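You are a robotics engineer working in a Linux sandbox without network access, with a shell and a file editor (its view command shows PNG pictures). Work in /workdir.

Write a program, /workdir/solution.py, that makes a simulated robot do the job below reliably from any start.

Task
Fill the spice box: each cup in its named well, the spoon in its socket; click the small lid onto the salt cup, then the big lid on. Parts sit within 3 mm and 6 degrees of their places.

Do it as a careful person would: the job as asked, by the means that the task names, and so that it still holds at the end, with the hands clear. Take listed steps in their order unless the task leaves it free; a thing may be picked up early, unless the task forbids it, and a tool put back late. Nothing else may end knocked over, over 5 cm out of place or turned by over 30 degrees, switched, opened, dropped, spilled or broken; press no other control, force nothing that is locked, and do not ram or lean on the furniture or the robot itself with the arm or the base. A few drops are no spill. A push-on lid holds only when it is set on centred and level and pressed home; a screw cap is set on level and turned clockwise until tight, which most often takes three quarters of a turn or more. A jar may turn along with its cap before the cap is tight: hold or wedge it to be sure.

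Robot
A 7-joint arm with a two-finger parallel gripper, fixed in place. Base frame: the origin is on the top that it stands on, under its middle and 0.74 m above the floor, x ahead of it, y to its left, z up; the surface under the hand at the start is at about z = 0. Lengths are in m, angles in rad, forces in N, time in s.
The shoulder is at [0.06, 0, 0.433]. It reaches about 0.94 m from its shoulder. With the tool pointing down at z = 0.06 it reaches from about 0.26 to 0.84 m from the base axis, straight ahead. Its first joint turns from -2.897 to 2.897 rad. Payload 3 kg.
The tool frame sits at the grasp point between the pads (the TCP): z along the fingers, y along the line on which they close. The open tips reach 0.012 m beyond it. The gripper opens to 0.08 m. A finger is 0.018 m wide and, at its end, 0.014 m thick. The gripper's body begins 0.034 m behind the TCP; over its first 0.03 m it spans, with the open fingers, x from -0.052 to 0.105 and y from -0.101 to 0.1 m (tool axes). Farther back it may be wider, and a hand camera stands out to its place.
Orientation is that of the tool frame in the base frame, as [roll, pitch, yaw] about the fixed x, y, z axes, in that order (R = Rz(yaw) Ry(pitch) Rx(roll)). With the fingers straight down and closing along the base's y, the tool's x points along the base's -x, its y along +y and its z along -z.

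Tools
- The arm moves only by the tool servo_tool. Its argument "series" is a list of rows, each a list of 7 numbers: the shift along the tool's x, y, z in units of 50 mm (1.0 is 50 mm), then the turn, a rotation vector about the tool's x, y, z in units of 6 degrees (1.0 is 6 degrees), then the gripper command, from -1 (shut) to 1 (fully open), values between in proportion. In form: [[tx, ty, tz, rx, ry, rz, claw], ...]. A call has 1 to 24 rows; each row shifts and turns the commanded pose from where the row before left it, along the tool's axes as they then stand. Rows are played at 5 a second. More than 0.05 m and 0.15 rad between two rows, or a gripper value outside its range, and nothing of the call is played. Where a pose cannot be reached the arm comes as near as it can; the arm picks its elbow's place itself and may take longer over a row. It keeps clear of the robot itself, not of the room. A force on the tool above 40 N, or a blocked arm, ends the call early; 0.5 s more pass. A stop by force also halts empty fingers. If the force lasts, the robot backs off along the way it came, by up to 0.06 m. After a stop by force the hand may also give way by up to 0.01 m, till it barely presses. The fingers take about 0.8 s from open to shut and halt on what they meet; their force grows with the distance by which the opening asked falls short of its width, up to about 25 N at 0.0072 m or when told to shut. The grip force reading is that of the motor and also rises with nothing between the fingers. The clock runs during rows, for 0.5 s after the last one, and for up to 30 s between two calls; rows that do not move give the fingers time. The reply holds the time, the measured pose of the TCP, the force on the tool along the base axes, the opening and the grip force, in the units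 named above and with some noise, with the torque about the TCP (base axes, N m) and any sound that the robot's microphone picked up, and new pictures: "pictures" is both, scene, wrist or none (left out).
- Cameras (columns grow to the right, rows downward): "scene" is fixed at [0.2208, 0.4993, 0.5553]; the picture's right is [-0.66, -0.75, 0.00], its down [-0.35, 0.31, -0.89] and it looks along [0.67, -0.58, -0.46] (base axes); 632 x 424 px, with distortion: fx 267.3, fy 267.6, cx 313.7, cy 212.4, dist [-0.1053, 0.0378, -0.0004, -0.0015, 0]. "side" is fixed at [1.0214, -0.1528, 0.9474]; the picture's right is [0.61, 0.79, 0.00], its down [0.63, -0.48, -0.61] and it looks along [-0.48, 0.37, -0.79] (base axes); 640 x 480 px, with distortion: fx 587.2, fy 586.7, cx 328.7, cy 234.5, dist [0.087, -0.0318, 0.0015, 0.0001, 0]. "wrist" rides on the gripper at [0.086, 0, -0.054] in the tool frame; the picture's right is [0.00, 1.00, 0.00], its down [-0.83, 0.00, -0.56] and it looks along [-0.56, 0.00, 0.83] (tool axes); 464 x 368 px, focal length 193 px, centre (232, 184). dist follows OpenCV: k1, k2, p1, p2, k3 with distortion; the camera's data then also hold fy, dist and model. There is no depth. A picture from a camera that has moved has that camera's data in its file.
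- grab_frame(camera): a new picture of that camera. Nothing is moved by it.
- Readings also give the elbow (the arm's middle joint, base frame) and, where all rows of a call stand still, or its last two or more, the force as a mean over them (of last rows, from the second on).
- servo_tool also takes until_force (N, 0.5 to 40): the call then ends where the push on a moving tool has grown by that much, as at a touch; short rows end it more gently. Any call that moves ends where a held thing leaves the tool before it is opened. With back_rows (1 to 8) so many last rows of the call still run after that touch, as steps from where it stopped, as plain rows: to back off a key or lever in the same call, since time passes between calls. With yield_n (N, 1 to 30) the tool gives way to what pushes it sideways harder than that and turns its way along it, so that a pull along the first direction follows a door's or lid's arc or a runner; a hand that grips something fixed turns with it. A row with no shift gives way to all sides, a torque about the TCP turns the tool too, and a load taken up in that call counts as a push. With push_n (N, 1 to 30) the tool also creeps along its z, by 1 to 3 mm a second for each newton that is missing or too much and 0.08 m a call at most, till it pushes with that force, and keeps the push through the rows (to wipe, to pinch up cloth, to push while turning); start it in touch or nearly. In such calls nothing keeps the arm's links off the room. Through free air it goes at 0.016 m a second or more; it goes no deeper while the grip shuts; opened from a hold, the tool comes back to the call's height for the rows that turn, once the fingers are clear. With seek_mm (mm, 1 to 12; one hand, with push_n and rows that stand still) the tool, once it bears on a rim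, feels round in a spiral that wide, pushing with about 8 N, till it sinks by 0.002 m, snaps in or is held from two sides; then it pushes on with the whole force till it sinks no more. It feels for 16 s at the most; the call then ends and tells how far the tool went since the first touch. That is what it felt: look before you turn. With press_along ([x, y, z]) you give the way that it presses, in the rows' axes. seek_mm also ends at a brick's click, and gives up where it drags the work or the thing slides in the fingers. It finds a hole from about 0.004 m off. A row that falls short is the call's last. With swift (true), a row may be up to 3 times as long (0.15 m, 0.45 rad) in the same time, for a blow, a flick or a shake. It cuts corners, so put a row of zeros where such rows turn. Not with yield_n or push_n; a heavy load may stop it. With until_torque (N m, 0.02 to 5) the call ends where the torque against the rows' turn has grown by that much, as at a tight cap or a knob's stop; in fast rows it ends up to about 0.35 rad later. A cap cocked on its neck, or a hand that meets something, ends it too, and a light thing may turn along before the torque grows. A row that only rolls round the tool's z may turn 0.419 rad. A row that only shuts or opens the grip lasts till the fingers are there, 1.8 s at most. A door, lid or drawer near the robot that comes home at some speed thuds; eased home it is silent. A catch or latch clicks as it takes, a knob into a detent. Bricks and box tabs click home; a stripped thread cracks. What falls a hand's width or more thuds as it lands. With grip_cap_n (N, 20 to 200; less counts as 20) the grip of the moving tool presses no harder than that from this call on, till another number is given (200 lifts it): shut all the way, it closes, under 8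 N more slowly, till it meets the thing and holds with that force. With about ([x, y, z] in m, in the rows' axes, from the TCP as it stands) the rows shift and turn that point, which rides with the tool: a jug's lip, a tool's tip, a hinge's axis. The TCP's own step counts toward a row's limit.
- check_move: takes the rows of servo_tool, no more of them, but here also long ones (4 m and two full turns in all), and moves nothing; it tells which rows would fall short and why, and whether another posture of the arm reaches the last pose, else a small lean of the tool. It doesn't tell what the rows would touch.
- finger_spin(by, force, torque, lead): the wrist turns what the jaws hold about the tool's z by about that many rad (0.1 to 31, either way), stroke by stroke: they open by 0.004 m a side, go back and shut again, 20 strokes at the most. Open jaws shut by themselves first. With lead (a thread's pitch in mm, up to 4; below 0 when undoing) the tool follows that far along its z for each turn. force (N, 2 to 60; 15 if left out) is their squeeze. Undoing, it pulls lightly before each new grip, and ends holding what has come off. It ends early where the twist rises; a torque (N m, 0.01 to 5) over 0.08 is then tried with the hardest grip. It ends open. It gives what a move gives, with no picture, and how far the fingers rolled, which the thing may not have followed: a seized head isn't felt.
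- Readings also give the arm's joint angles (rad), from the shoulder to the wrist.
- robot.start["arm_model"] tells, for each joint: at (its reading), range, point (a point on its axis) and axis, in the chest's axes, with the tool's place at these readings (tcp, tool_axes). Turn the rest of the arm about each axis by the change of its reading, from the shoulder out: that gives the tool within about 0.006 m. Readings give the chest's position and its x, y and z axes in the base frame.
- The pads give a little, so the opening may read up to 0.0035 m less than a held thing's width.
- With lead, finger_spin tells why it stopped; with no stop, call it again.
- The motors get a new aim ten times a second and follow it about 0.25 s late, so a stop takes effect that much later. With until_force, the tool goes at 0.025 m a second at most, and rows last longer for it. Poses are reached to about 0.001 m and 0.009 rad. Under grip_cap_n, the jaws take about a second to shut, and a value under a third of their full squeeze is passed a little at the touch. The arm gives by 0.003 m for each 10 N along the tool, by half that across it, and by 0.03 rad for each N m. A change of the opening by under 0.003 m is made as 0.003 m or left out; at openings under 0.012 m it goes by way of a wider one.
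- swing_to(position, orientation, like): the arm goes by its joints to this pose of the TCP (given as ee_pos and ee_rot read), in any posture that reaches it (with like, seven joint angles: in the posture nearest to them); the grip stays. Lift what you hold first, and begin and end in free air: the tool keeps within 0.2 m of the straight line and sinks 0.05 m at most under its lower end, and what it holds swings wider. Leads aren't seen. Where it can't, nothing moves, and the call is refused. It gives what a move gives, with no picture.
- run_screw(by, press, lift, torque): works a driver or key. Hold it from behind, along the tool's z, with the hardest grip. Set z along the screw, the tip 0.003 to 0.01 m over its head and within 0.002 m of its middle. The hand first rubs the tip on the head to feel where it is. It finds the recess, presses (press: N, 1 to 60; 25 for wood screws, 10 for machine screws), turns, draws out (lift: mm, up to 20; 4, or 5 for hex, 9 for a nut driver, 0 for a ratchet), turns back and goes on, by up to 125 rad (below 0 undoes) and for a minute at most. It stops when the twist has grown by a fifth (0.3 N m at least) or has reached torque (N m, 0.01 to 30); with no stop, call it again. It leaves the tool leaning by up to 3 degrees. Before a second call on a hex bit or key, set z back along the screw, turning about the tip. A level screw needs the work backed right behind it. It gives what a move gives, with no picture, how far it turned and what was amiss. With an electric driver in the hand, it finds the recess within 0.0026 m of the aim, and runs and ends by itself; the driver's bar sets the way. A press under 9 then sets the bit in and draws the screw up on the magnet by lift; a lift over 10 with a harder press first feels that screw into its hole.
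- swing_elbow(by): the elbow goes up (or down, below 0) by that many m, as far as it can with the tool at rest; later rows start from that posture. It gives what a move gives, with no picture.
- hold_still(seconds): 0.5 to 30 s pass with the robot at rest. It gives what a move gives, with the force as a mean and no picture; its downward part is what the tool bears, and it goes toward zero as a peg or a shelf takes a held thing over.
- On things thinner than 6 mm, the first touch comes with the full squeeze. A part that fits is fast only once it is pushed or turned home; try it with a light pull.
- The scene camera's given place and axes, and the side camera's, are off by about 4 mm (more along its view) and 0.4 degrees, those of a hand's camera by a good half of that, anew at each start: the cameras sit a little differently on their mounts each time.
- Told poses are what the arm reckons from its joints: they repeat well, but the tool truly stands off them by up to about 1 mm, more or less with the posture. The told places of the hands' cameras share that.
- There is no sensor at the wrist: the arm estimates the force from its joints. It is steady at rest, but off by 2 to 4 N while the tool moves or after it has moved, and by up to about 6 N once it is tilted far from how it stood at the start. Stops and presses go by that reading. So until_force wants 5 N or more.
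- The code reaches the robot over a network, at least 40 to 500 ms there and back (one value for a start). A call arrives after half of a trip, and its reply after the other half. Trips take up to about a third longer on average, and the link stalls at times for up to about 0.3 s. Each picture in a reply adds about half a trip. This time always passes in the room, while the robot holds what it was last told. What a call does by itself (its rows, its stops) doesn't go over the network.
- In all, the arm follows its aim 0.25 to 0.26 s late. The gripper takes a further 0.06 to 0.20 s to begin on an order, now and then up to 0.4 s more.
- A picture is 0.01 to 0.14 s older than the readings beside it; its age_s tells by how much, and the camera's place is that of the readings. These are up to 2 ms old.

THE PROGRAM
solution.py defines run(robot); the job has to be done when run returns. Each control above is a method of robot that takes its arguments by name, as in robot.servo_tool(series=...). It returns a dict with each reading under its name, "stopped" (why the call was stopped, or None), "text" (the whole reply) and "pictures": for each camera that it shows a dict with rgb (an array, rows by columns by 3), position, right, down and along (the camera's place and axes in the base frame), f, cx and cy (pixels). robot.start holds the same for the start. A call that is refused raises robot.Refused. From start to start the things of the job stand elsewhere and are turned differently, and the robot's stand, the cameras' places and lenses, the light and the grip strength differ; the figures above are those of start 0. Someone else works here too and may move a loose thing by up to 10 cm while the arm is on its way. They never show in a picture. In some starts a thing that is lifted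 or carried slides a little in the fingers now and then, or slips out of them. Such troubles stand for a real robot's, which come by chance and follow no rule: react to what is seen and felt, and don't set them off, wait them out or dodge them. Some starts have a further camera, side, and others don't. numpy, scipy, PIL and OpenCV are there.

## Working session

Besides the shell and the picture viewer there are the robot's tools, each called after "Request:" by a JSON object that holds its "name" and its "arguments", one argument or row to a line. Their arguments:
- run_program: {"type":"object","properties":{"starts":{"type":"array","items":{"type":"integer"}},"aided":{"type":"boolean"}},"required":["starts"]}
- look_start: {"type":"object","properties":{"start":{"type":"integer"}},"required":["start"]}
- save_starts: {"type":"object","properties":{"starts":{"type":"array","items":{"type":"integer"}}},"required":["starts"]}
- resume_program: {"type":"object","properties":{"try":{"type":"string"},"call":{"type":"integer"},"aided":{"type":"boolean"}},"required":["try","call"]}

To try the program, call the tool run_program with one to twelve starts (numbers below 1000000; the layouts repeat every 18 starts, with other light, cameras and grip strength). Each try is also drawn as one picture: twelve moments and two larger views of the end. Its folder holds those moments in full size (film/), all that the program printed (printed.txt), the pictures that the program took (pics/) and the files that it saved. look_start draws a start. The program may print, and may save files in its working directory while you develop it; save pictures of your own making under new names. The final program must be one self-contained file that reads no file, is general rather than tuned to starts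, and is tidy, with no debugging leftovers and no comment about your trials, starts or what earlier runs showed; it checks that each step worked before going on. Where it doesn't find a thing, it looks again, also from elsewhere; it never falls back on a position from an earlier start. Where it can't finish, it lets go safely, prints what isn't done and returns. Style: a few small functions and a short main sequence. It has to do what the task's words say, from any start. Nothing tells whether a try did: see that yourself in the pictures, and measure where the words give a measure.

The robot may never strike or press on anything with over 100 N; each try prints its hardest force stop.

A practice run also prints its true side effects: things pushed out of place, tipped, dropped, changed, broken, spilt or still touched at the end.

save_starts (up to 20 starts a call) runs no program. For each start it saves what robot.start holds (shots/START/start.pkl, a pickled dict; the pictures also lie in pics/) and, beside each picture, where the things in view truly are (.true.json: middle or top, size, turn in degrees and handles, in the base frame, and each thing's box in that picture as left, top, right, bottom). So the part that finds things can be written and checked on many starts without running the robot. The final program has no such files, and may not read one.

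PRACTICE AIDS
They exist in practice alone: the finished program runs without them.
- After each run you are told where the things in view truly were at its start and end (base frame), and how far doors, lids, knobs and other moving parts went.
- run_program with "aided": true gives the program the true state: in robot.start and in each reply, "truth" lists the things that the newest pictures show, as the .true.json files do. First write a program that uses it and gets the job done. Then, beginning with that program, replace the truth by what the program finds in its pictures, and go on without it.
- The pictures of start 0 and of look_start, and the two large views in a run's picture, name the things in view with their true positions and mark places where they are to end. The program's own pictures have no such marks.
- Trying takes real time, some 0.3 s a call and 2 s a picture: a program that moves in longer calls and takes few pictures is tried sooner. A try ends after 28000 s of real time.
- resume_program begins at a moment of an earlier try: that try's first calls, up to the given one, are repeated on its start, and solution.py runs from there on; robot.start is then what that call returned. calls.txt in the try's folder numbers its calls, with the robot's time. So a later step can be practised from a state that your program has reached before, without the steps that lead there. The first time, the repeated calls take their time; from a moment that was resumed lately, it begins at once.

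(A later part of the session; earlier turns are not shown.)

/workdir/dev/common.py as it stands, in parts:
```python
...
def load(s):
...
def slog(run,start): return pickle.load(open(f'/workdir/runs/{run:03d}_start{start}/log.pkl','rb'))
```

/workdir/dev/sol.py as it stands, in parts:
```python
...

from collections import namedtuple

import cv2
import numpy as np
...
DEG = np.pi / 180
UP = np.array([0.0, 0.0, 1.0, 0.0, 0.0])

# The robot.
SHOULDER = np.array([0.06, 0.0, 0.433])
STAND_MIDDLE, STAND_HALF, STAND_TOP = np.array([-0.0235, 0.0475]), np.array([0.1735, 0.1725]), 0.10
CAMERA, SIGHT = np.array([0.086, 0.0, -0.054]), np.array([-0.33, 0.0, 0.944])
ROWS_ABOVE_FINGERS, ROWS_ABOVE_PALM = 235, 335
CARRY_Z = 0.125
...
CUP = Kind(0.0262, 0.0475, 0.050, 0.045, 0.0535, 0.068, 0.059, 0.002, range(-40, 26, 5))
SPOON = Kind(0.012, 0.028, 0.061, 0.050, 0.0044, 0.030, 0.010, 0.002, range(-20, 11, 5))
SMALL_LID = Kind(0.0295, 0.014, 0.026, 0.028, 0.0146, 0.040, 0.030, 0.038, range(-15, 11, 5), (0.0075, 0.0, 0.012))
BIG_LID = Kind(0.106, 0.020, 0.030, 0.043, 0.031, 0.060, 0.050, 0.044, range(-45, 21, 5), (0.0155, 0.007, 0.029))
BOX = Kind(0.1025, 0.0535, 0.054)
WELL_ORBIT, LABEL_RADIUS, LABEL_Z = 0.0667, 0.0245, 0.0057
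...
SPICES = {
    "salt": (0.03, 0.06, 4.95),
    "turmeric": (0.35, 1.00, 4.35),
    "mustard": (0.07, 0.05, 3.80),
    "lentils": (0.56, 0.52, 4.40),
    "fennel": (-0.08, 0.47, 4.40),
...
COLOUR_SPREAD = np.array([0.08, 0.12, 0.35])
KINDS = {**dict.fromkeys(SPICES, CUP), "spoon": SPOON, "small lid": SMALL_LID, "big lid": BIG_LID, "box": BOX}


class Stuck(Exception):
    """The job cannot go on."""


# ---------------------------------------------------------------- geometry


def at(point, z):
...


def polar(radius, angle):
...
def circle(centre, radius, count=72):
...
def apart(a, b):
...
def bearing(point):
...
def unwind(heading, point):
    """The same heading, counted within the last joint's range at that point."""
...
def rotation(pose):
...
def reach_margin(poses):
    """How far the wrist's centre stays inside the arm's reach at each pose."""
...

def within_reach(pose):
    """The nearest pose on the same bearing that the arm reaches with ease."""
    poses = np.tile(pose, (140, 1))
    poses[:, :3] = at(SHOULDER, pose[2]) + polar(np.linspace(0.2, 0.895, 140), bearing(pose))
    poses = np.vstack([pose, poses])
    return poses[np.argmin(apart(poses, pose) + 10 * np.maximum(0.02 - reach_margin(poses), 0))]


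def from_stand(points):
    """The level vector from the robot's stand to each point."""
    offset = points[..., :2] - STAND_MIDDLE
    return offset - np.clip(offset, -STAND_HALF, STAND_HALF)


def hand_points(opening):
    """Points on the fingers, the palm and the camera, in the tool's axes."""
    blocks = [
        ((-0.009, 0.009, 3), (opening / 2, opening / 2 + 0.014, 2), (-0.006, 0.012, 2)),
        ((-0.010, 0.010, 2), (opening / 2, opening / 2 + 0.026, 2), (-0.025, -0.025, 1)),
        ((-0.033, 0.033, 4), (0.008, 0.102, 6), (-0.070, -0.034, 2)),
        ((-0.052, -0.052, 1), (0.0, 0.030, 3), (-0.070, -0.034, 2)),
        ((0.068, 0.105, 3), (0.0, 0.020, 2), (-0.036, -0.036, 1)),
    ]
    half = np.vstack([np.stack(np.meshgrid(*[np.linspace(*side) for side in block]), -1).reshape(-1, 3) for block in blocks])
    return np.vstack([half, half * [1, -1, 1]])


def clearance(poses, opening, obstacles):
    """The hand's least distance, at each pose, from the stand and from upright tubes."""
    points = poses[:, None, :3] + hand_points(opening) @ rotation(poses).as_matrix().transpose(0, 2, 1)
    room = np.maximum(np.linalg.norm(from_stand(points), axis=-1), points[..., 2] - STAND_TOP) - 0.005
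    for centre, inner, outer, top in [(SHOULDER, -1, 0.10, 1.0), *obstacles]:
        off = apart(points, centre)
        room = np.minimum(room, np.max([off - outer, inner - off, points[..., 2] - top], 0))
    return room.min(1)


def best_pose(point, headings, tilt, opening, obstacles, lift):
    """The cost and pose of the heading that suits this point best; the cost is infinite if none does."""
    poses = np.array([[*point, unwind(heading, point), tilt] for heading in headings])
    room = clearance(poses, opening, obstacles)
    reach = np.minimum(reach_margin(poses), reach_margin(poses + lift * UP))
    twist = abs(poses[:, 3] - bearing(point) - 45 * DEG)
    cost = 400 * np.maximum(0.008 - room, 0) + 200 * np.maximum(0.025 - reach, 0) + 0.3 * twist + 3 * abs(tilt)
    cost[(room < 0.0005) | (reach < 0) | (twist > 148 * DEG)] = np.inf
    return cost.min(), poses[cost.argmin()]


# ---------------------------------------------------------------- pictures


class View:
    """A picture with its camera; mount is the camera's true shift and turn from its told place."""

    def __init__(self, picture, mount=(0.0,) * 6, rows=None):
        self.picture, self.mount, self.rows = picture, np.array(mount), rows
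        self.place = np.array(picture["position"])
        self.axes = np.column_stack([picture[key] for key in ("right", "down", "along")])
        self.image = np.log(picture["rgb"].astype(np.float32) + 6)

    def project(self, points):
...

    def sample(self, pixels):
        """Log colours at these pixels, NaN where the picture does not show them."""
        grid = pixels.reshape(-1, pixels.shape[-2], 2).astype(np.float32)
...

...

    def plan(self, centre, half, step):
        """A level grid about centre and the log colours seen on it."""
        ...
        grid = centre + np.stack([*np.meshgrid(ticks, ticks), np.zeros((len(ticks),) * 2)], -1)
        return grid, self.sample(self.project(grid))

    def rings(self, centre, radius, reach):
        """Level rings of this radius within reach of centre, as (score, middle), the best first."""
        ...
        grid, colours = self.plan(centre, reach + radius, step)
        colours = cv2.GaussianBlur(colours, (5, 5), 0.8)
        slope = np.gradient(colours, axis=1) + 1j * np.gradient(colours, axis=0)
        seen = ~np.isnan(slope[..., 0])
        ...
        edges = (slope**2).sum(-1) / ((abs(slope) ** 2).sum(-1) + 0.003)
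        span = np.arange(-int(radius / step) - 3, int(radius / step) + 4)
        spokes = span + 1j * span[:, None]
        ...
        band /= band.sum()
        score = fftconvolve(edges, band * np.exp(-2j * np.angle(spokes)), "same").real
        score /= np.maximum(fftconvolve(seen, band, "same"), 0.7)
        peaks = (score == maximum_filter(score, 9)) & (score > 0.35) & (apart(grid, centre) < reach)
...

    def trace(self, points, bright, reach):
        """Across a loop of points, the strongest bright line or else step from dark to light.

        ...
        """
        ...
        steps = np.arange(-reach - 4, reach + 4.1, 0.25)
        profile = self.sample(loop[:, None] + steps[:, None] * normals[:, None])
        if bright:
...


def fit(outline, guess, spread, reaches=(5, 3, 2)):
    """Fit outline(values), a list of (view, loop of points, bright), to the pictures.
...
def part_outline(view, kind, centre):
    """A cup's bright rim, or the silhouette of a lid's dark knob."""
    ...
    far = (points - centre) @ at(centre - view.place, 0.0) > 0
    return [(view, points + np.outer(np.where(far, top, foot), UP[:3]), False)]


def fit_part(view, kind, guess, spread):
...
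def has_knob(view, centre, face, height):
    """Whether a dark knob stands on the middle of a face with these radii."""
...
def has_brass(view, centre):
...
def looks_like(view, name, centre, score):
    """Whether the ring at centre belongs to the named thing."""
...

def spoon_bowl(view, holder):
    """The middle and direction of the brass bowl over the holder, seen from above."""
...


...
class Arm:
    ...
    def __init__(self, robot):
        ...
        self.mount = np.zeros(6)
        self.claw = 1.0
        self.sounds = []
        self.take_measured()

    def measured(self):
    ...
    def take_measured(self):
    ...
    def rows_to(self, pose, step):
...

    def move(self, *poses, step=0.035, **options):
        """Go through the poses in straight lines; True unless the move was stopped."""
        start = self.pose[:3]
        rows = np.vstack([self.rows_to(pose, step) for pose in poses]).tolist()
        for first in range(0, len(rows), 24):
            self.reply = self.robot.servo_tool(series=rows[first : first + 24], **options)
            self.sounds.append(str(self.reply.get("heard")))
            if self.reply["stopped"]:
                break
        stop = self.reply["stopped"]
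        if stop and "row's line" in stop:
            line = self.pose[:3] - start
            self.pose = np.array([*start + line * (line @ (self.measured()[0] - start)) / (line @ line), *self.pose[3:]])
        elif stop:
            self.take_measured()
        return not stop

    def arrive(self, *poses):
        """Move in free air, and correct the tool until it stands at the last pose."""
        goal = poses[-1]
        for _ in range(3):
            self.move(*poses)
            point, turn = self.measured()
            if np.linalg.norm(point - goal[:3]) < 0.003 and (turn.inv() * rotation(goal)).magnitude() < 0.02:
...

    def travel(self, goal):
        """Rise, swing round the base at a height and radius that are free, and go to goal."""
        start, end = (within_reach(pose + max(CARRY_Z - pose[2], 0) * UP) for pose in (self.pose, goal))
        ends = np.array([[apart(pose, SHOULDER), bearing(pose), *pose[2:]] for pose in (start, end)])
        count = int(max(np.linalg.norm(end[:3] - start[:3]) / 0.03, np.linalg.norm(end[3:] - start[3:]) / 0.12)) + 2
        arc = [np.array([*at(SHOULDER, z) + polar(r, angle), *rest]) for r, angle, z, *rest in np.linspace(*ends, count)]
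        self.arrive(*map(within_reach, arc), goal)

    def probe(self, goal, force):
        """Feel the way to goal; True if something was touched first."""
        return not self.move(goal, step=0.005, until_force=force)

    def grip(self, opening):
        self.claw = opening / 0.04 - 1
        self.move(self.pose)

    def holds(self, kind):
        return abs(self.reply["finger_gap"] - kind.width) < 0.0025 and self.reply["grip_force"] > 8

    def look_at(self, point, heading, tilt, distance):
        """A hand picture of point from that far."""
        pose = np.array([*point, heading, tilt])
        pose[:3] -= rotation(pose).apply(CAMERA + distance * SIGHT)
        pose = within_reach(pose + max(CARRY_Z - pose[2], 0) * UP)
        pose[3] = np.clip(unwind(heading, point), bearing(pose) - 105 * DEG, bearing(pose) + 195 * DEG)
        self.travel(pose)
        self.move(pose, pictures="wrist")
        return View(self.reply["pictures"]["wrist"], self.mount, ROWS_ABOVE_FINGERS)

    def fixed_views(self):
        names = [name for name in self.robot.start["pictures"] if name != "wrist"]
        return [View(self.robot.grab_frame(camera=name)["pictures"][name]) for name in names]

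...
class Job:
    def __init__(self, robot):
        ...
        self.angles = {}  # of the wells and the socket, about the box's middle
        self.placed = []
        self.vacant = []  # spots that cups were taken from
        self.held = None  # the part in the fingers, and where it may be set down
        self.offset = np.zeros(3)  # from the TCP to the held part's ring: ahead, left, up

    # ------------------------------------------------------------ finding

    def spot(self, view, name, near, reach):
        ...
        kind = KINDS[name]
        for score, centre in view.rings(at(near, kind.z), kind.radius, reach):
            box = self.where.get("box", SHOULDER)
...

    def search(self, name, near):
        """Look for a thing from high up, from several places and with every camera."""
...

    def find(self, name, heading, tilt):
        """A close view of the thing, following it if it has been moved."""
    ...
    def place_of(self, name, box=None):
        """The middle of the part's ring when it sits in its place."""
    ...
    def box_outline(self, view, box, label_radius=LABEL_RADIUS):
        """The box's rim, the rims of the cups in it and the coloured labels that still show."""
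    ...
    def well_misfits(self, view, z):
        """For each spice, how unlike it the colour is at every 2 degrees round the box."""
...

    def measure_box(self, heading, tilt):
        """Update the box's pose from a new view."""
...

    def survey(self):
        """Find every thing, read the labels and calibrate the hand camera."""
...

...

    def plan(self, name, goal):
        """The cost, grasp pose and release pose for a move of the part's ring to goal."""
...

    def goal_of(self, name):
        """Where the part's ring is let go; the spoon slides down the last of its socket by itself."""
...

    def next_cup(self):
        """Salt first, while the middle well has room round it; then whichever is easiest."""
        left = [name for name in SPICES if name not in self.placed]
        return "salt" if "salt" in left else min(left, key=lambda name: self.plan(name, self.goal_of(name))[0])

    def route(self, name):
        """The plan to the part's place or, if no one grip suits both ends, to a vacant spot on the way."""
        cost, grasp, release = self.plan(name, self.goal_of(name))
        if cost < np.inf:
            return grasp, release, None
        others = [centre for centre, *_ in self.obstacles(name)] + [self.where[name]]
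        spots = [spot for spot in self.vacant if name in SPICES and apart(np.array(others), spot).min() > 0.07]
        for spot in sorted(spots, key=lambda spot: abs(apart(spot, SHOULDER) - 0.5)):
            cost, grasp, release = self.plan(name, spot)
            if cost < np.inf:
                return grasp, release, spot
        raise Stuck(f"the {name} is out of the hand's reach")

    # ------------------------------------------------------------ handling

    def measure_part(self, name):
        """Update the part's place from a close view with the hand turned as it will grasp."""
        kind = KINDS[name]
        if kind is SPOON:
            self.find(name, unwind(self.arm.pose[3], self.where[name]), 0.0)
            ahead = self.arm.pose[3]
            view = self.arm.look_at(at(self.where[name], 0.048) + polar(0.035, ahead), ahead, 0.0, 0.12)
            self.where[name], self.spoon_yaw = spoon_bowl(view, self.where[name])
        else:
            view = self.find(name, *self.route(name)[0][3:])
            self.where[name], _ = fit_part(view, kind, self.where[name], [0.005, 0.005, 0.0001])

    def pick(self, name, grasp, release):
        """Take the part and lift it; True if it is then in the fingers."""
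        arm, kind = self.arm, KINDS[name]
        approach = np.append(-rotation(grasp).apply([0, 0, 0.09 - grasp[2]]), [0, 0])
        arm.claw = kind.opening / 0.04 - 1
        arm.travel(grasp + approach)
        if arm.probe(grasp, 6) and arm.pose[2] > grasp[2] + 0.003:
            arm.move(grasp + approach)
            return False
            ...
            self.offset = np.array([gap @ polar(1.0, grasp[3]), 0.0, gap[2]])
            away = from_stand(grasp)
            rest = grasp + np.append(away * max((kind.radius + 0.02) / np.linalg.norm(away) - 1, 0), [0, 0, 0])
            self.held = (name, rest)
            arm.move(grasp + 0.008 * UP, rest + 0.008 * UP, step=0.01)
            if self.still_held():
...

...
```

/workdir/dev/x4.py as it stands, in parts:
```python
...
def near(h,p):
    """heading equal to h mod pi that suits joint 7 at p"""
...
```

```bash
cd /workdir/dev; cat > t9.py <<'E'
from common import *
import sol as S
from scipy.ndimage import gaussian_filter1d
pos,neg,lid,nolid=[],[],[],[]
class R: start=None
for r,s in ((11,0),(11,10),(11,3),(11,12),(11,4),(11,2),(10,7)):
    L=slog(r,s)
    for i,e in enumerate(L):
        if not(e.get('truth') and 'where' in e and 'measure_box' in e['tag'] and 'wrist' in e['pictures'] and 'search' not in e['tag']): continue
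        nxt=[x for x in L[i+1:] if 'where' in x][:1]
        if not nxt or e['held']: continue
        j=S.Job.__new__(S.Job); j.where=nxt[0]['where']; j.box_yaw=nxt[0]['yaw']; j.angles=e['angles']; j.placed=e['placed']
        v=S.View(e['pictures']['wrist'],e['mount'],235)
        T=e['truth']
        lidon=abs(T['small lid']['centre'][2]-0.053)<0.002
        for n in S.SPICES:
            if n=='salt' and lidon: continue
            p=j.place_of(n)
            c,sup=S.fit(lambda c:S.part_outline(v,S.CUP,c),p,[0.001,0.001,0.0003],(3,2))
            t=np.array(T[n+' cup']['centre'])
            seated=abs(t[2]-0.028)<0.002 and np.linalg.norm(t[:2]-p[:2])<0.008
            (pos if seated else neg).append((sup,np.linalg.norm(c-p)*1000,s,e['t'],n))
        p=j.place_of('small lid')
        c,sup=S.fit_part(v,S.SMALL_LID._replace(knob=(0.0069,0,0.012)),p,[0.003,0.003,0.0003])
        (lid if lidon else nolid).append((round(sup,2),round(np.linalg.norm(c-p)*1000,1),bool(S.has_knob(v,c,(0.016,0.02,0.025),0.006)),s,e['t']))
f=lambda a:[(round(float(x[0]),2),round(float(x[1]),1),*x[2:]) for x in a]
print(len(pos),len(neg))
print('pos',f(sorted(pos)[:12])); print('pos far',f(sorted(pos,key=lambda x:-x[1])[:8]))
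print('neg',f(sorted(neg)[::-1][:16]))
print(f(lid)); print(f(sorted(nolid)[::-1][:8]))
E
python3 t9.py
```

```text
216 120
pos [(0.67, 1.3, 4, 95.6, 'salt'), (0.75, 0.5, 12, 209.5, 'salt'), (0.79, 0.8, 7, 300.5, 'fennel'), (0.82, 0.5, 12, 176.5, 'salt'), (0.82, 1.2, 4, 64.4, 'salt'), (0.85, 0.4, 3, 253.1, 'salt'), (0.86, 0.7, 10, 171.1, 'turmeric'), (0.88, 0.4, 10, 290.4, 'turmeric'), (0.88, 0.5, 3, 288.0, 'salt'), (0.88, 0.7, 10, 98.8, 'salt'), (0.89, 0.5, 4, 261.4, 'salt'), (0.89, 0.9, 12, 279.8, 'salt')]
pos far [(0.97, 1.5, 4, 261.4, 'chilli'), (0.67, 1.3, 4, 95.6, 'salt'), (1.0, 1.3, 4, 261.4, 'cumin'), (0.82, 1.2, 4, 64.4, 'salt'), (1.0, 1.2, 4, 417.6, 'turmeric'), (1.0, 1.1, 3, 166.1, 'lentils'), (0.92, 1.1, 4, 361.2, 'turmeric'), (1.0, 1.1, 4, 361.2, 'mustard')]
neg [(1.0, 2.5, 3, 73.0, 'lentils'), (1.0, 1.1, 3, 121.2, 'lentils'), (0.99, 2.0, 10, 132.6, 'fennel'), (0.99, 1.9, 10, 171.1, 'chilli'), (0.97, 1.9, 12, 209.5, 'fennel'), (0.93, 2.1, 4, 125.0, 'lentils'), (0.91, 1.6, 3, 253.1, 'mustard'), (0.87, 1.5, 0, 181.2, 'fennel'), (0.85, 1.9, 12, 98.6, 'mustard'), (0.81, 2.0, 12, 66.2, 'mustard'), (0.8, 1.6, 0, 135.6, 'chilli'), (0.46, 0.1, 3, 166.1, 'salt'), (0.45, 0.5, 12, 129.6, 'mustard'), (0.44, 1.0, 2, 74.0, 'fennel'), (0.44, 1.6, 10, 98.8, 'fennel'), (0.43, 1.0, 3, 253.1, 'fennel')]
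[(1.0, 0.4, True, 0, 383.4), (1.0, 0.6, True, 3, 433.5), (1.0, 0.3, True, 3, 437.9), (0.98, 0.7, True, 12, 344.6), (1.0, 0.7, True, 12, 347.3), (1.0, 0.8, True, 4, 417.6), (1.0, 0.7, True, 7, 300.5)]
[(0.6, 1.8, False, 3, 166.1), (0.51, 2.3, False, 3, 121.2), (0.49, 3.5, False, 3, 73.0), (0.36, 3.3, False, 12, 66.2), (0.33, 3.3, False, 12, 98.6), (0.32, 3.2, False, 12, 279.8), (0.32, 2.7, False, 12, 244.3), (0.32, 2.5, False, 12, 314.9)]
```

```bash
cd /workdir/dev; cat > t10.py <<'E'
from common import *
import sol as S
from scipy.spatial.transform import Rotation as R
res={}
for r,s in ((11,0),(11,10),(11,3),(11,12),(11,4),(10,7)):
    L=slog(r,s); cups=[]
    for i,e in enumerate(L):
        if not(e.get('truth') and 'where' in e and e['tag'].startswith('measure_part') and 'wrist' in e['pictures'] and 'search' not in e['tag']): continue
        n=e['tag'][13:]
        if n=='spoon': continue
        v=S.View(e['pictures']['wrist'],e['mount'],235); T=e['truth']
        t=np.array(T[n if 'lid' in n else n+' cup']['centre']); k=S.KINDS[n]
        if 'lid' not in n:
            c,sup=S.fit_part(v,k,S.at(t,k.z),[0.005,0.005,0.0001])
            if sup>0.8: cups.append((c-t)[:2])
            continue
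        if t[2]>0.04: continue
        base=np.median(cups,0) if n=='small lid' else (e['where']['box'][:2]-T['spice box']['centre'][:2])
        out=[]
        for knob in ([(0.0075,0,0.012),(0.0069,0,0.012),(0.0069,0,0.0135),(0.0069,0.001,0.013)] if n=='small lid' else [(0.0155,0.007,0.029),(0.0151,0.007,0.029),(0.0151,0.008,0.030)]):
            c,sup=S.fit_part(v,k._replace(knob=knob),S.at(t,k.z),[0.005,0.005,0.0001])
            d=R.from_euler('z',-e['pose'][3]).apply([*((c-t)[:2]-base),0])[:2]*1000
            out.append(d); 
        res.setdefault(n,[]).append(out); print(s,n,np.round(out,1).tolist(),round(sup,2),T[n]['size'])
for n in res: print(n,np.mean(res[n],0).round(2).tolist())
E
python3 t10.py
```

```text
0 small lid [[1.0, 0.3], [0.2, 0.3], [0.2, 0.3], [-0.2, 0.4]] 1.0 [0.06, 0.06, 0.022]
10 small lid [[-0.4, 0.8], [0.2, 0.8], [-0.2, 0.8], [-0.2, 0.7]] 0.96 [0.06, 0.06, 0.022]
3 small lid [[-1.2, 0.3], [-0.6, 0.4], [-0.8, 0.4], [-0.9, 0.4]] 0.98 [0.06, 0.06, 0.022]
3 big lid [[0.3, 0.5], [0.2, 0.5], [-0.6, 0.6]] 1.0 [0.214, 0.214, 0.049]
12 small lid [[-0.2, 0.3], [-0.4, 0.3], [-0.7, 0.2], [-0.8, 0.3]] 0.96 [0.06, 0.06, 0.022]
12 big lid [[-1.0, -0.3], [-1.1, -0.2], [-1.5, -0.2]] 0.98 [0.214, 0.214, 0.049]
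4 small lid [[0.6, 0.2], [-0.2, 0.2], [-0.3, 0.2], [-0.6, 0.2]] 1.0 [0.06, 0.06, 0.022]
7 small lid [[-1.2, 0.2], [-0.4, 0.1], [-0.9, 0.2], [-0.7, 0.2]] 0.98 [0.06, 0.06, 0.022]
7 big lid [[-0.5, 0.1], [-0.8, 0.0], [-1.2, 0.0]] 1.0 [0.214, 0.214, 0.049]
small lid [[-0.23, 0.36], [-0.2, 0.36], [-0.43, 0.35], [-0.55, 0.35]]
big lid [[-0.41, 0.12], [-0.58, 0.12], [-1.08, 0.13]]
```

```bash
cd /workdir/dev; cp sol.py sol_v1.py; python3 - <<'E'
import re
s=open('sol.py').read()
def rep(a,b,n=1):
    global s
    assert s.count(a)==n,(a,s.count(a))
    s=s.replace(a,b)
def between(a,b,new):
    global s
    i=s.index(a); j=s.index(b,i) if b else len(s)
    s=s[:i]+new+s[j:]

rep("(0.0075, 0.0, 0.012)","(0.0069, 0.0, 0.012)")
rep("(0.0155, 0.007, 0.029)","(0.0151, 0.0065, 0.028)")
rep("ROWS_ABOVE_FINGERS, ROWS_ABOVE_PALM = 235, 335","ROWS_ABOVE_FINGERS = 235")
rep("UP = np.array([0.0, 0.0, 1.0, 0.0, 0.0])","UP = np.array([0.0, 0.0, 1.0, 0.0, 0.0])\nUPRIGHT = UP[:3]")
rep("UP[:3]), False)]","UPRIGHT), False)]")
rep('''    """The job cannot go on."""
''','''    """The job cannot go on."""


class Dropped(Exception):
    """The held part has left the fingers."""
''')

between("def within_reach(pose):","def hand_points",'''def from_stand(points):
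    """The level vector from the robot's stand to each point."""
    offset = points[..., :2] - STAND_MIDDLE
    return offset - np.clip(offset, -STAND_HALF, STAND_HALF)


def within_reach(pose, berth=0.0):
    """The nearest pose on the same bearing that the arm reaches with ease, that far from the stand."""
    poses = np.tile(pose, (140, 1))
    poses[:, :3] = at(SHOULDER, pose[2]) + polar(np.linspace(0.2, 0.895, 140), bearing(pose))
    poses = np.vstack([pose, poses])
    lack = np.maximum(0.02 - reach_margin(poses), berth - np.linalg.norm(from_stand(poses), axis=1))
    return poses[np.argmin(apart(poses, pose) + 10 * np.maximum(lack, 0))]


''')
rep('''    """The hand's least distance, at each pose, from the stand and from upright tubes."""''','''    """The hand's least distance, at each pose, from the stand, the tray's floor and upright tubes."""''')
rep("[(SHOULDER, -1, 0.10, 1.0), *obstacles]","[(SHOULDER, -1, 0.10, 1.0), (SHOULDER, -1, 2.0, 0.004), *obstacles]")
between("def best_pose(","# ---------------------------------------------------------------- pictures",'''def best_pose(point, headings, tilts, opening, obstacles, lift):
    """The cost and pose of the heading that suits this point best; the cost is infinite if none does."""
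    poses = np.column_stack(np.broadcast_arrays(*point, unwind(headings, point), tilts))
    room = clearance(poses, opening, obstacles)
    reach = np.minimum(reach_margin(poses), reach_margin(poses + lift * UP))
    twist = abs(poses[:, 3] - bearing(point) - 45 * DEG)
    cost = 400 * np.maximum(0.008 - room, 0) + 200 * np.maximum(0.025 - reach, 0) + 0.3 * twist + 3 * abs(tilts)
    cost[(room < 0.0005) | (reach < 0) | (twist > 148 * DEG)] = np.inf
    return cost.min(), poses[cost.argmin()]


''')

rep('''class View:
''','''def edge_field(colours):
    """At each pixel, how surely an edge runs there (size) and twice its normal's angle (phase)."""
    colours = cv2.GaussianBlur(colours, (5, 5), 0.8)
    slope = np.nan_to_num(np.gradient(colours, axis=1) + 1j * np.gradient(colours, axis=0))
    return (slope**2).sum(-1) / ((abs(slope) ** 2).sum(-1) + 0.003)


def look_up(image, pixels, outside):
    grid = pixels.reshape(-1, pixels.shape[-2], 2).astype(np.float32)
    return cv2.remap(image, grid, None, cv2.INTER_LINEAR, borderValue=(outside,) * 3).reshape(*pixels.shape[:-1], -1)


def hues(colours):
    """Log colours in the terms of SPICES."""
    return colours @ [[1, 0, 1 / 3], [-1, 1, 1 / 3], [0, -1, 1 / 3]]


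class View:
''')
rep('''        self.picture, self.mount, self.rows = picture, np.array(mount), rows
''','''        self.picture, self.mount = picture, np.array(mount)
''')
rep('''picture["rgb"].astype(np.float32) + 6)''','''picture["rgb"][:rows].astype(np.float32) + 6)''')
between("    def sample(self, pixels):","    def plan(self, centre",'''    def colours(self, points):
        """The log colours seen at these points, NaN where the picture does not show them."""
        return look_up(self.image, self.project(points), np.nan)

    def patch(self, centre, radii):
        """The hues on level circles about centre."""
        samples = hues(self.colours(np.vstack([circle(centre, r, 20) for r in radii])))
        samples = samples[~np.isnan(samples[:, 0])]
        return samples if len(samples) > 10 * len(radii) else np.full((1, 3), np.nan)

''')
rep("return grid, self.sample(self.project(grid))","return grid, self.colours(grid)")
between("        colours = cv2.GaussianBlur(colours, (5, 5), 0.8)\n        slope = np.gradient","        span = np.arange","")
rep('''        score = fftconvolve(edges, band * np.exp(-2j * np.angle(spokes)), "same").real
        score /= np.maximum(fftconvolve(seen, band, "same"), 0.7)''','''        score = fftconvolve(edge_field(colours), band * np.exp(-2j * np.angle(spokes)), "same").real
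        score /= np.maximum(fftconvolve(~np.isnan(colours[..., 0]), band, "same"), 0.7)''')
rep('''    def trace(self, points, bright, reach):''','''    def follows_edges(self, loops, blur):
        """For each loop of points, how well it runs along the picture's edges."""
        field = edge_field(self.image)
        field = cv2.GaussianBlur(np.dstack([field.real, field.imag]), (0, 0), blur)
        pixels = self.project(loops)
        tangents = (np.roll(pixels, -1, 1) - np.roll(pixels, 1, 1)) @ [1, 1j]
        return -(look_up(field, pixels, 0.0) @ [1, 1j] * np.exp(-2j * np.angle(tangents))).real.mean(1)

    def trace(self, points, bright, reach):''')
rep("profile = self.sample(loop[:, None] + steps[:, None] * normals[:, None])","profile = look_up(self.image, loop[:, None] + steps[:, None] * normals[:, None], np.nan)")

rep('''def spoon_bowl(view, holder):''','''def stray_scores(views, name, guesses, blur):
    """How well the views bear out each guess at a part: the middle of its ring, then its axis."""
    kind, centres, axes = KINDS[name], guesses[:, None, :3], guesses[:, None, 3:]
    side = np.cross(axes, [0.6, 0.0, -0.8]) if kind is not CUP else np.cross(axes, [0.1, 0.0, -1.0])
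    side /= np.linalg.norm(side, axis=-1, keepdims=True)
    loops = centres + circle(0.0, kind.radius, 20) @ np.concatenate([side, np.cross(axes, side), axes], 1)
    mark, colour = (centres, SPICES[name]) if kind is CUP else (centres + 0.6 * kind.knob[2] * axes, KNOB_COLOUR)
    misfits = [np.linalg.norm((hues(view.colours(mark))[:, 0] - colour) / COLOUR_SPREAD, axis=1) for view in views]
    return np.mean([view.follows_edges(loops, blur) for view in views], 0) * (1 - np.fmin(misfits, 6).mean(0) / 12)


def locate_stray(views, name, near, taken):
    """The score, middle and axis of a fallen part within 0.14 m of near, away from the taken points."""
    random, radius = np.random.default_rng(0), KINDS[name].radius

    def scatter(around, spread, count):
        guesses = np.repeat(around, count, 0)
        guesses = guesses + random.uniform(-1, 1, guesses.shape) * spread
        guesses[:, 3:] /= np.linalg.norm(guesses[:, 3:], axis=1, keepdims=True)
        return guesses

    def rate(guesses, blur):
        free = (np.linalg.norm(guesses[:, None, :3] - taken, axis=-1) > 0.025).all(1) & (guesses[:, 2] > LOWEST[name])
        return stray_scores(views, name, guesses, blur * np.sqrt(radius / CUP.radius)) * free

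    best = []
    for lean in np.linspace(0.05, 1.6, 14) ** 2:
        guesses = scatter([[*near[:2], 0.06, *UPRIGHT]], [0.14, 0.14, 0.05, lean, lean, 0], 30000)
        best.append(guesses[np.argsort(rate(guesses, 3.0))[-40:]])
    best = np.vstack(best)
    for size in 0.75 ** np.arange(8):
        guesses = scatter(best, size * np.array([0.004, 0.004, 0.008, *[0.006 / radius] * 3]), 50)
        guesses[::50] = best
        scores = rate(guesses, 1 + 2 * size).reshape(-1, 50)
        best = guesses.reshape(-1, 50, 6)[np.arange(len(best)), scores.argmax(1)]
    return scores.max(), *best[scores.max(1).argmax()].reshape(2, 3)


def spoon_bowl(view, holder):''')
rep('''KINDS = {''','''KNOB_COLOUR = (0.03, 0.05, 3.6)
KINDS = {''')
rep('''"big lid": BIG_LID, "box": BOX}
''','''"big lid": BIG_LID, "box": BOX}
LOWEST = {**dict.fromkeys(SPICES, 0.024), "small lid": 0.007, "big lid": 0.015}
''')

rep('''        self.claw = 1.0
        self.sounds = []
''','''        self.claw = 1.0
        self.load = None  # the kind of part in the fingers
        self.clicked = False
''')
between("    def move(self, *poses","    def arrive(",'''    def move(self, *poses, step=0.035, **options):
        """Go through the poses in straight lines; True unless the move was stopped."""
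        start = self.pose[:3]
        rows = np.vstack([self.rows_to(pose, step) for pose in poses]).tolist()
        for first in range(0, len(rows), 24):
            self.reply = self.robot.servo_tool(series=rows[first : first + 24], **options)
            self.clicked |= "snap" in str(self.reply.get("heard"))
            if self.load and not self.holds(self.load):
                self.load = None
                self.take_measured()
                raise Dropped
            if self.reply["stopped"]:
                break
        else:
            return True
        if "row's line" in self.reply["stopped"]:
            line = self.pose[:3] - start
            self.pose = np.array([*start + line * (line @ (self.measured()[0] - start)) / (line @ line), *self.pose[3:]])
        else:
            self.take_measured()
        return False

''')
between("    def travel(self, goal):","    def holds(",'''    def travel(self, goal):
        """Rise, swing round the base at a height and radius that are free, and go to goal."""
        berth = self.load.radius + 0.015 if self.load else 0.0
        start, end = (within_reach(pose + max(CARRY_Z - pose[2], 0) * UP) for pose in (self.pose, goal))
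        ends = np.array([[apart(pose, SHOULDER), bearing(pose), *pose[2:]] for pose in (start, end)])
        count = int(max(np.linalg.norm(end[:3] - start[:3]) / 0.03, np.linalg.norm(end[3:] - start[3:]) / 0.12)) + 2
        arc = [np.array([*at(SHOULDER, z) + polar(r, angle), *rest]) for r, angle, z, *rest in np.linspace(*ends, count)]
        self.arrive(*(within_reach(pose, berth) for pose in arc), goal)

    def straighten(self):
        """Swing the elbow back over the arm if it has wandered to the side."""
        if abs(self.reply["joint angles"][2]) < 1.2:
            return
        ahead = bearing(self.pose)
        self.travel(np.array([*at(SHOULDER, 0.25) + polar(0.45, ahead), ahead, 0.0]))
        with suppress(self.robot.Refused):
            like = [ahead, 0.2, 0.0, 2.3, 0.0, 0.6, 0.0]
            self.reply = self.robot.swing_to(position=self.reply["ee_pos"], orientation=self.reply["ee_rot"], like=like)
            self.take_measured()

    def probe(self, goal, force):
        """Feel the way to goal; True if something was touched first."""
        return not self.move(goal, step=0.005, until_force=force)

    def rise(self):
        self.move(self.pose + max(0.09 - self.pose[2], 0.03) * UP, step=0.02)

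    def grip(self, opening):
        self.load, self.claw = None, opening / 0.04 - 1
        self.move(self.pose)

''')
rep('''        self.travel(pose)
        self.move(pose, pictures="wrist")
        return View(''','''        self.travel(pose)
        return self.look()

    def look(self):
        self.move(self.pose, pictures="wrist")
        return View(''')
rep("from collections import namedtuple\n","from collections import namedtuple\nfrom contextlib import suppress\n")

between("        self.placed = []\n","    # ------------------------------------------------------------ finding",'''        self.placed = []
        self.vacant = []  # spots that parts were taken from, each with the part's kind
        self.rest = None  # the pose at which the held part can be put back

''')
between("        for score, centre in view.rings(at(near, kind.z)","    def search(",'''        for score, centre in view.rings(at(near, self.where.get(name, [0, 0, kind.z])[2]), kind.radius, reach):
            in_box = kind is not BOX and apart(centre, self.where.get("box", SHOULDER)) < BOX.radius
            if not in_box and 0.12 < apart(centre, SHOULDER) < 0.95 and looks_like(view, name, centre, score):
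                self.where[name] = centre
                return True
        return False

''')
between("    def measure_box(self","    def survey(",'''    def refit_box(self, view):
        """Update the box's pose if the view shows it about where it was; True if so."""
        guess = [*self.where["box"][:2], self.box_yaw]
        values, support = fit(lambda box: self.box_outline(view, box), guess, [0.003, 0.003, 0.03])
        if support > 0.3:
            self.where["box"], self.box_yaw = at(values, BOX.z), values[2]
        return support > 0.3

    def measure_box(self, heading, tilt):
        """Update the box's pose from a full view, following it if it has been moved or turned."""
        last = self.where["box"]
        view = self.find("box", heading, tilt)
        if apart(self.where["box"], last) > 0.006:
            labels, cups = self.well_misfits(view, LABEL_Z), self.well_misfits(view, CUP.z)
            shifted = [np.roll((cups if name in self.placed else labels)[name], -round(self.angles[name] / (2 * DEG))) for name in labels]
            self.box_yaw = gaussian_filter1d(sum(shifted), 3, mode="wrap").argmin() * 2 * DEG
        self.refit_box(view)

''')
between("    def plan(self, name, goal):","    def goal_of(",'''    def plan(self, name, goal, axis=UPRIGHT):
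        """The cost, grasp pose and release pose that bring the part's ring to goal and its axis upright."""
        kind, obstacles = KINDS[name], self.obstacles(name)
        to_headings = self.box_yaw + np.arange(0, 360, 5) * DEG
        from_headings = to_headings[abs(polar(1.0, to_headings + np.pi / 2) @ axis) < 0.2]
        if kind is SPOON:
            from_headings = self.spoon_yaw + np.array([0, np.pi])
            to_headings = self.box_yaw + self.angles[name] + np.array([-0.5, 0.5]) * np.pi
        leans = np.arctan2(-polar(1.0, from_headings) @ axis, axis[2])
        plans = []
        for tilt in np.array(kind.tilts) * DEG:
            above = kind.grip_z - kind.z + 0.006 * abs(tilt)
            pick_cost, grasp = best_pose(self.where[name] + above * axis, from_headings, tilt + leans, kind.opening, obstacles, 0.012)
            put_cost, release = best_pose(goal + above * UPRIGHT, to_headings, tilt, kind.width, obstacles, 0.04)
            plans.append((pick_cost + put_cost, grasp, release))
        return min(plans, key=lambda plan: plan[0])

''')
between("    def next_cup(self):",None,'''    def next_cup(self):
        """Salt first, while the middle well has room round it; then whichever is easiest and nearest."""

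        def cost(name):
            return self.plan(name, self.goal_of(name))[0] + 10 * apart(self.where[name], self.where["box"])

        left = [name for name in SPICES if name not in self.placed]
        return "salt" if "salt" in left else min(left, key=cost)

    def plan_aside(self, name, axis=UPRIGHT):
        """The grasp pose, release pose and spot for standing the part on a vacant spot."""
        kind = KINDS[name]
        others = np.array([centre for centre, *_ in self.obstacles(name)])
        spots = [spot for spot, suits in self.vacant if suits is kind and apart(others, spot).min() > kind.radius + 0.04]
        for spot in sorted(spots, key=lambda spot: abs(apart(spot, SHOULDER) - 0.5)):
            cost, grasp, release = self.plan(name, spot, axis)
            if cost < np.inf:
                return grasp, release, spot
        raise Stuck(f"the {name} is out of the hand's reach")

    def route(self, name):
        """The plan to the part's place or, if no one grip suits both ends, to a vacant spot on the way."""
        cost, grasp, release = self.plan(name, self.goal_of(name))
        return (grasp, release, None) if cost < np.inf else self.plan_aside(name)

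    # ------------------------------------------------------------ handling

    def measure_part(self, name):
        """Update the part's place from a close view with the hand turned as it will grasp."""
        kind = KINDS[name]
        if kind is SPOON:
            self.find(name, unwind(self.arm.pose[3], self.where[name]), 0.0)
            ahead = self.arm.pose[3]
            view = self.arm.look_at(at(self.where[name], 0.048) + polar(0.035, ahead), ahead, 0.0, 0.12)
            self.where[name], self.spoon_yaw = spoon_bowl(view, self.where[name])
        else:
            view = self.find(name, *self.route(name)[0][3:])
            self.where[name], _ = fit_part(view, kind, self.where[name], [0.005, 0.005, 0.0001])

    def pick(self, name, grasp):
        """Take the part and lift it.  Returns the way from the TCP to its ring (ahead, left, up), or None."""
        arm, kind = self.arm, KINDS[name]
        approach = np.append(-rotation(grasp).apply([0, 0, max(0.09 - grasp[2], 0.04)]), [0, 0])
        arm.claw = kind.opening / 0.04 - 1
        arm.travel(grasp + approach)
        if not arm.probe(grasp, 6) or arm.pose[2] < grasp[2] + 0.003:
            arm.grip(0.0)
        if not arm.holds(kind):
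            arm.grip(kind.opening)
            arm.move(grasp + approach)
            return None
        gap = self.where[name] - arm.measured()[0]
        away = from_stand(grasp)
        slide = np.append(away * max((kind.radius + 0.02) / np.linalg.norm(away) - 1, 0), [0, 0, 0])
        arm.load, self.rest = kind, grasp + slide
        arm.move(grasp + 0.008 * UP, self.rest + 0.008 * UP, self.rest + 0.012 * UP, self.rest + approach, step=0.015)
        return np.array([gap @ polar(1.0, grasp[3]), 0.0, gap[2]])

    def set_down(self, pose):
        """Stand the held part on what lies under pose, and let go."""
        opening = self.arm.load.opening
        self.arm.travel(pose + 0.04 * UP)
        self.arm.probe(pose - 0.012 * UP, 6)
        self.arm.grip(opening)
        self.arm.rise()

    def poke(self, kind, aim):
        """Lower the held part at aim; True if it went home."""
        arm = self.arm
        if not arm.probe(aim + 0.02 * UP, 7):
            lag = at(arm.pose[:3] - arm.measured()[0], 0.0)
            arm.probe(aim + np.append(lag, [0, 0]) - 0.006 * UP * (kind is not SPOON), 6)
        short = arm.measured()[0][2] - aim[2]
        if kind.knob and (short < 0.013 or arm.clicked):
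            arm.probe(arm.pose - 0.016 * UP, 24)
        return arm.clicked if kind.knob else short < 0.006

    def seat(self, name, release, offset, attempt):
        """Carry the held part to its place and feel round for the way in; True once it is let go there."""
        arm, kind = self.arm, KINDS[name]

        def home():
            return np.array([*self.goal_of(name) - Rotation.from_euler("z", release[3]).apply(offset), *release[3:]])

        hover = max(0.035, 0.105 - home()[2]) * UP
        arm.travel(home() + hover)
        if kind is not BIG_LID and not self.refit_box(arm.look()):
            self.measure_box(*release[3:])
            arm.travel(home() + hover)
        arm.clicked = False
        for step in (0, *range(1 + attempt % 3 * 5, 6 + attempt % 3 * 5)):
            if self.poke(kind, home() + np.append(polar(0.0011 * np.sqrt(step), release[3] + 2.4 * step), [0, 0])):
                arm.grip(kind.release)
                arm.rise()
                return True
            arm.move(arm.pose + max(home()[2] + 0.022 - arm.pose[2], 0.005) * UP, step=0.01)
        return False

    def in_place(self, name):
        """Whether a new, slanting view shows the part sitting in its place."""
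        kind = KINDS[name]
        view = self.arm.look_at(self.place_of(name), self.arm.pose[3], 0.0, 0.2)
        if kind is not BIG_LID and not self.refit_box(view):
            return False
        place = self.place_of(name)
        if kind is SPOON:
            return has_brass(view, place)
        centre, support = fit_part(view, kind, place, [0.002, 0.002, 0.0003])
        return support > 0.6 and apart(centre, place) < (0.006 if kind is BIG_LID else 0.003)

    def bring(self, name, attempt):
        """Take the standing part to its place, or on its way there; True if it was let go in its place."""
        self.arm.straighten()
        if name == "big lid":
            self.measure_box(*self.route(name)[1][3:])
        self.measure_part(name)
        grasp, release, spot = self.route(name)
        self.vacant.append((self.where[name] + np.append(self.slide(name, grasp), 0), KINDS[name]))
        offset = self.pick(name, grasp)
        if offset is None:
            return False
        if spot is None and self.seat(name, release, offset, attempt):
            return True
        self.set_down(self.rest if spot is None else release)
        self.where[name] = self.vacant[-1][0] if spot is None else spot
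        return False

    def rescue(self, name, near):
        """Find a part that has got away and stand it on the tray or table again; True if it fell into its place."""
        kind = KINDS[name]
        if kind is not BIG_LID and apart(near, self.where["box"]) < 0.2:
            self.measure_box(self.arm.pose[3], 0.0)
        if kind is SPOON:
            return self.in_place(name)
        views = [self.arm.look_at(at(near, 0.04), bearing(near) + turn * DEG, -10 * DEG, 0.26) for turn in (-85, 0, 95, 180)]
        taken = [centre for centre, _, outer, _ in self.obstacles(name) if kind is CUP and outer < 0.03]
        score, centre, axis = locate_stray(views, name, near, np.array([SHOULDER, *taken]))
        if score < 0.15:
            raise Stuck(f"the {name} has fallen out of sight")
        self.where[name], level = centre, axis[2] > 0.99
        if level and np.linalg.norm(centre - self.place_of(name)) < 0.005 and (kind is CUP or self.arm.clicked):
            return True
        if not (level and abs(centre[2] - kind.z) < 0.007 and apart(centre, self.where["box"]) > BOX.radius):
            grasp, release, spot = self.plan_aside(name, UPRIGHT if level else axis)
            if self.pick(name, grasp) is None:
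                raise Dropped
            self.set_down(release)
            self.where[name] = spot
        return False

    def deliver(self, name):
        """Bring one part to its place, starting over whenever a step does not work."""
        lost_at = None
        self.arm.clicked = False
        for attempt in range(12):
            try:
                if lost_at is not None:
                    done, lost_at = self.rescue(name, lost_at), None
                elif done := self.bring(name, attempt):
                    if not (done := self.in_place(name)):
                        lost_at = self.place_of(name)
                if done:
                    self.placed.append(name)
                    return
            except Dropped:
                lost_at = self.arm.pose[:3]
                self.arm.rise()
                self.arm.grip(0.06)
        raise Stuck(f"the {name} does not go into its place")

    def stand_clear(self):
        """Put back what is still held, and lift the hand away."""
        with suppress(Stuck, Dropped, self.arm.robot.Refused):
            if self.arm.load:
                self.set_down(self.rest)
        if self.arm.load:
            self.arm.grip(self.arm.load.opening)
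        self.arm.move(within_reach(self.arm.pose + max(0.2 - self.arm.pose[2], 0) * UP))


def run(robot):
    job = Job(robot)
    try:
        job.survey()
        for _ in SPICES:
            job.deliver(job.next_cup())
        for name in ("spoon", "small lid", "big lid"):
            job.deliver(name)
    except (Stuck, robot.Refused) as trouble:
        left = [name for name in KINDS if name != "box" and name not in job.placed]
        print(f"Stopped: {trouble}. Not in place: {', '.join(left)}.")
    job.stand_clear()
''')
# slide helper as a geometry function
rep('''        away = from_stand(grasp)
        slide = np.append(away * max((kind.radius + 0.02) / np.linalg.norm(away) - 1, 0), [0, 0, 0])
        arm.load, self.rest = kind, grasp + slide
''','''        arm.load, self.rest = kind, off_stand(grasp, kind.radius + 0.02)
''')
rep("self.vacant.append((self.where[name] + np.append(self.slide(name, grasp), 0), KINDS[name]))","self.vacant.append((off_stand(self.where[name], KINDS[name].radius + 0.02), KINDS[name]))")
rep('''def within_reach(pose, berth''','''def off_stand(point, berth):
    """The nearest point or pose that is that far from the stand."""
    away, moved = from_stand(point), np.array(point)
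    moved[:2] += away * max(berth / np.linalg.norm(away) - 1, 0)
    return moved


def within_reach(pose, berth''')
rep("side = np.cross(axes, [0.6, 0.0, -0.8]) if kind is not CUP else np.cross(axes, [0.1, 0.0, -1.0])","side = np.cross(axes, [0.6, 0.0, -0.8])")
open('sol.py','w').write(s)
E
python3 -c "import sol"; cat t3.py
```

```text
from common import load
import sol, numpy as np, time, types
from sol import *
N = {**{n: n + " cup" for n in SPICES}, "spoon": "spice spoon", "box": "spice box", "small lid": "small lid", "big lid": "big lid"}
ANG=dict(turmeric=0,mustard=60,lentils=120,fennel=180,chilli=240,cumin=300,spoon=90)
d_=lambda p:"h%+4.0f t%+3.0f r%.3f"%(np.degrees(p[3]-bearing(p)),np.degrees(p[4]),apart(p,SHOULDER))
for s in range(18):
    d,T=load(s); j=Job(types.SimpleNamespace(start=d))
    j.where={n:at(T[N[n]]['centre'],KINDS[n].z) for n in KINDS}; j.box_yaw=T['spice box']['yaw']*DEG; j.spoon_yaw=T['spice spoon']['yaw']*DEG
    j.angles={n:a*DEG for n,a in ANG.items()}
    t=time.time(); out=[]
    for k in range(10):
        n=j.next_cup() if k<7 else ("spoon","small lid","big lid")[k-7]
        for i in range(3):
            try: g,r,spot=j.route(n)
            except Stuck as e: out.append(str(e)); break
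            if g[4]!=0 or spot is not None: out.append(f"{n} {d_(g)} > {d_(r)}"+(" STAGE" if spot is not None else ""))
            if n in SPICES: j.vacant.append(j.where[n])
            if spot is None: break
            j.where[n]=spot
        j.placed.append(n); j.where[n]=j.place_of(n)
    print(s,round(time.time()-t,1),' | '.join(out))
```

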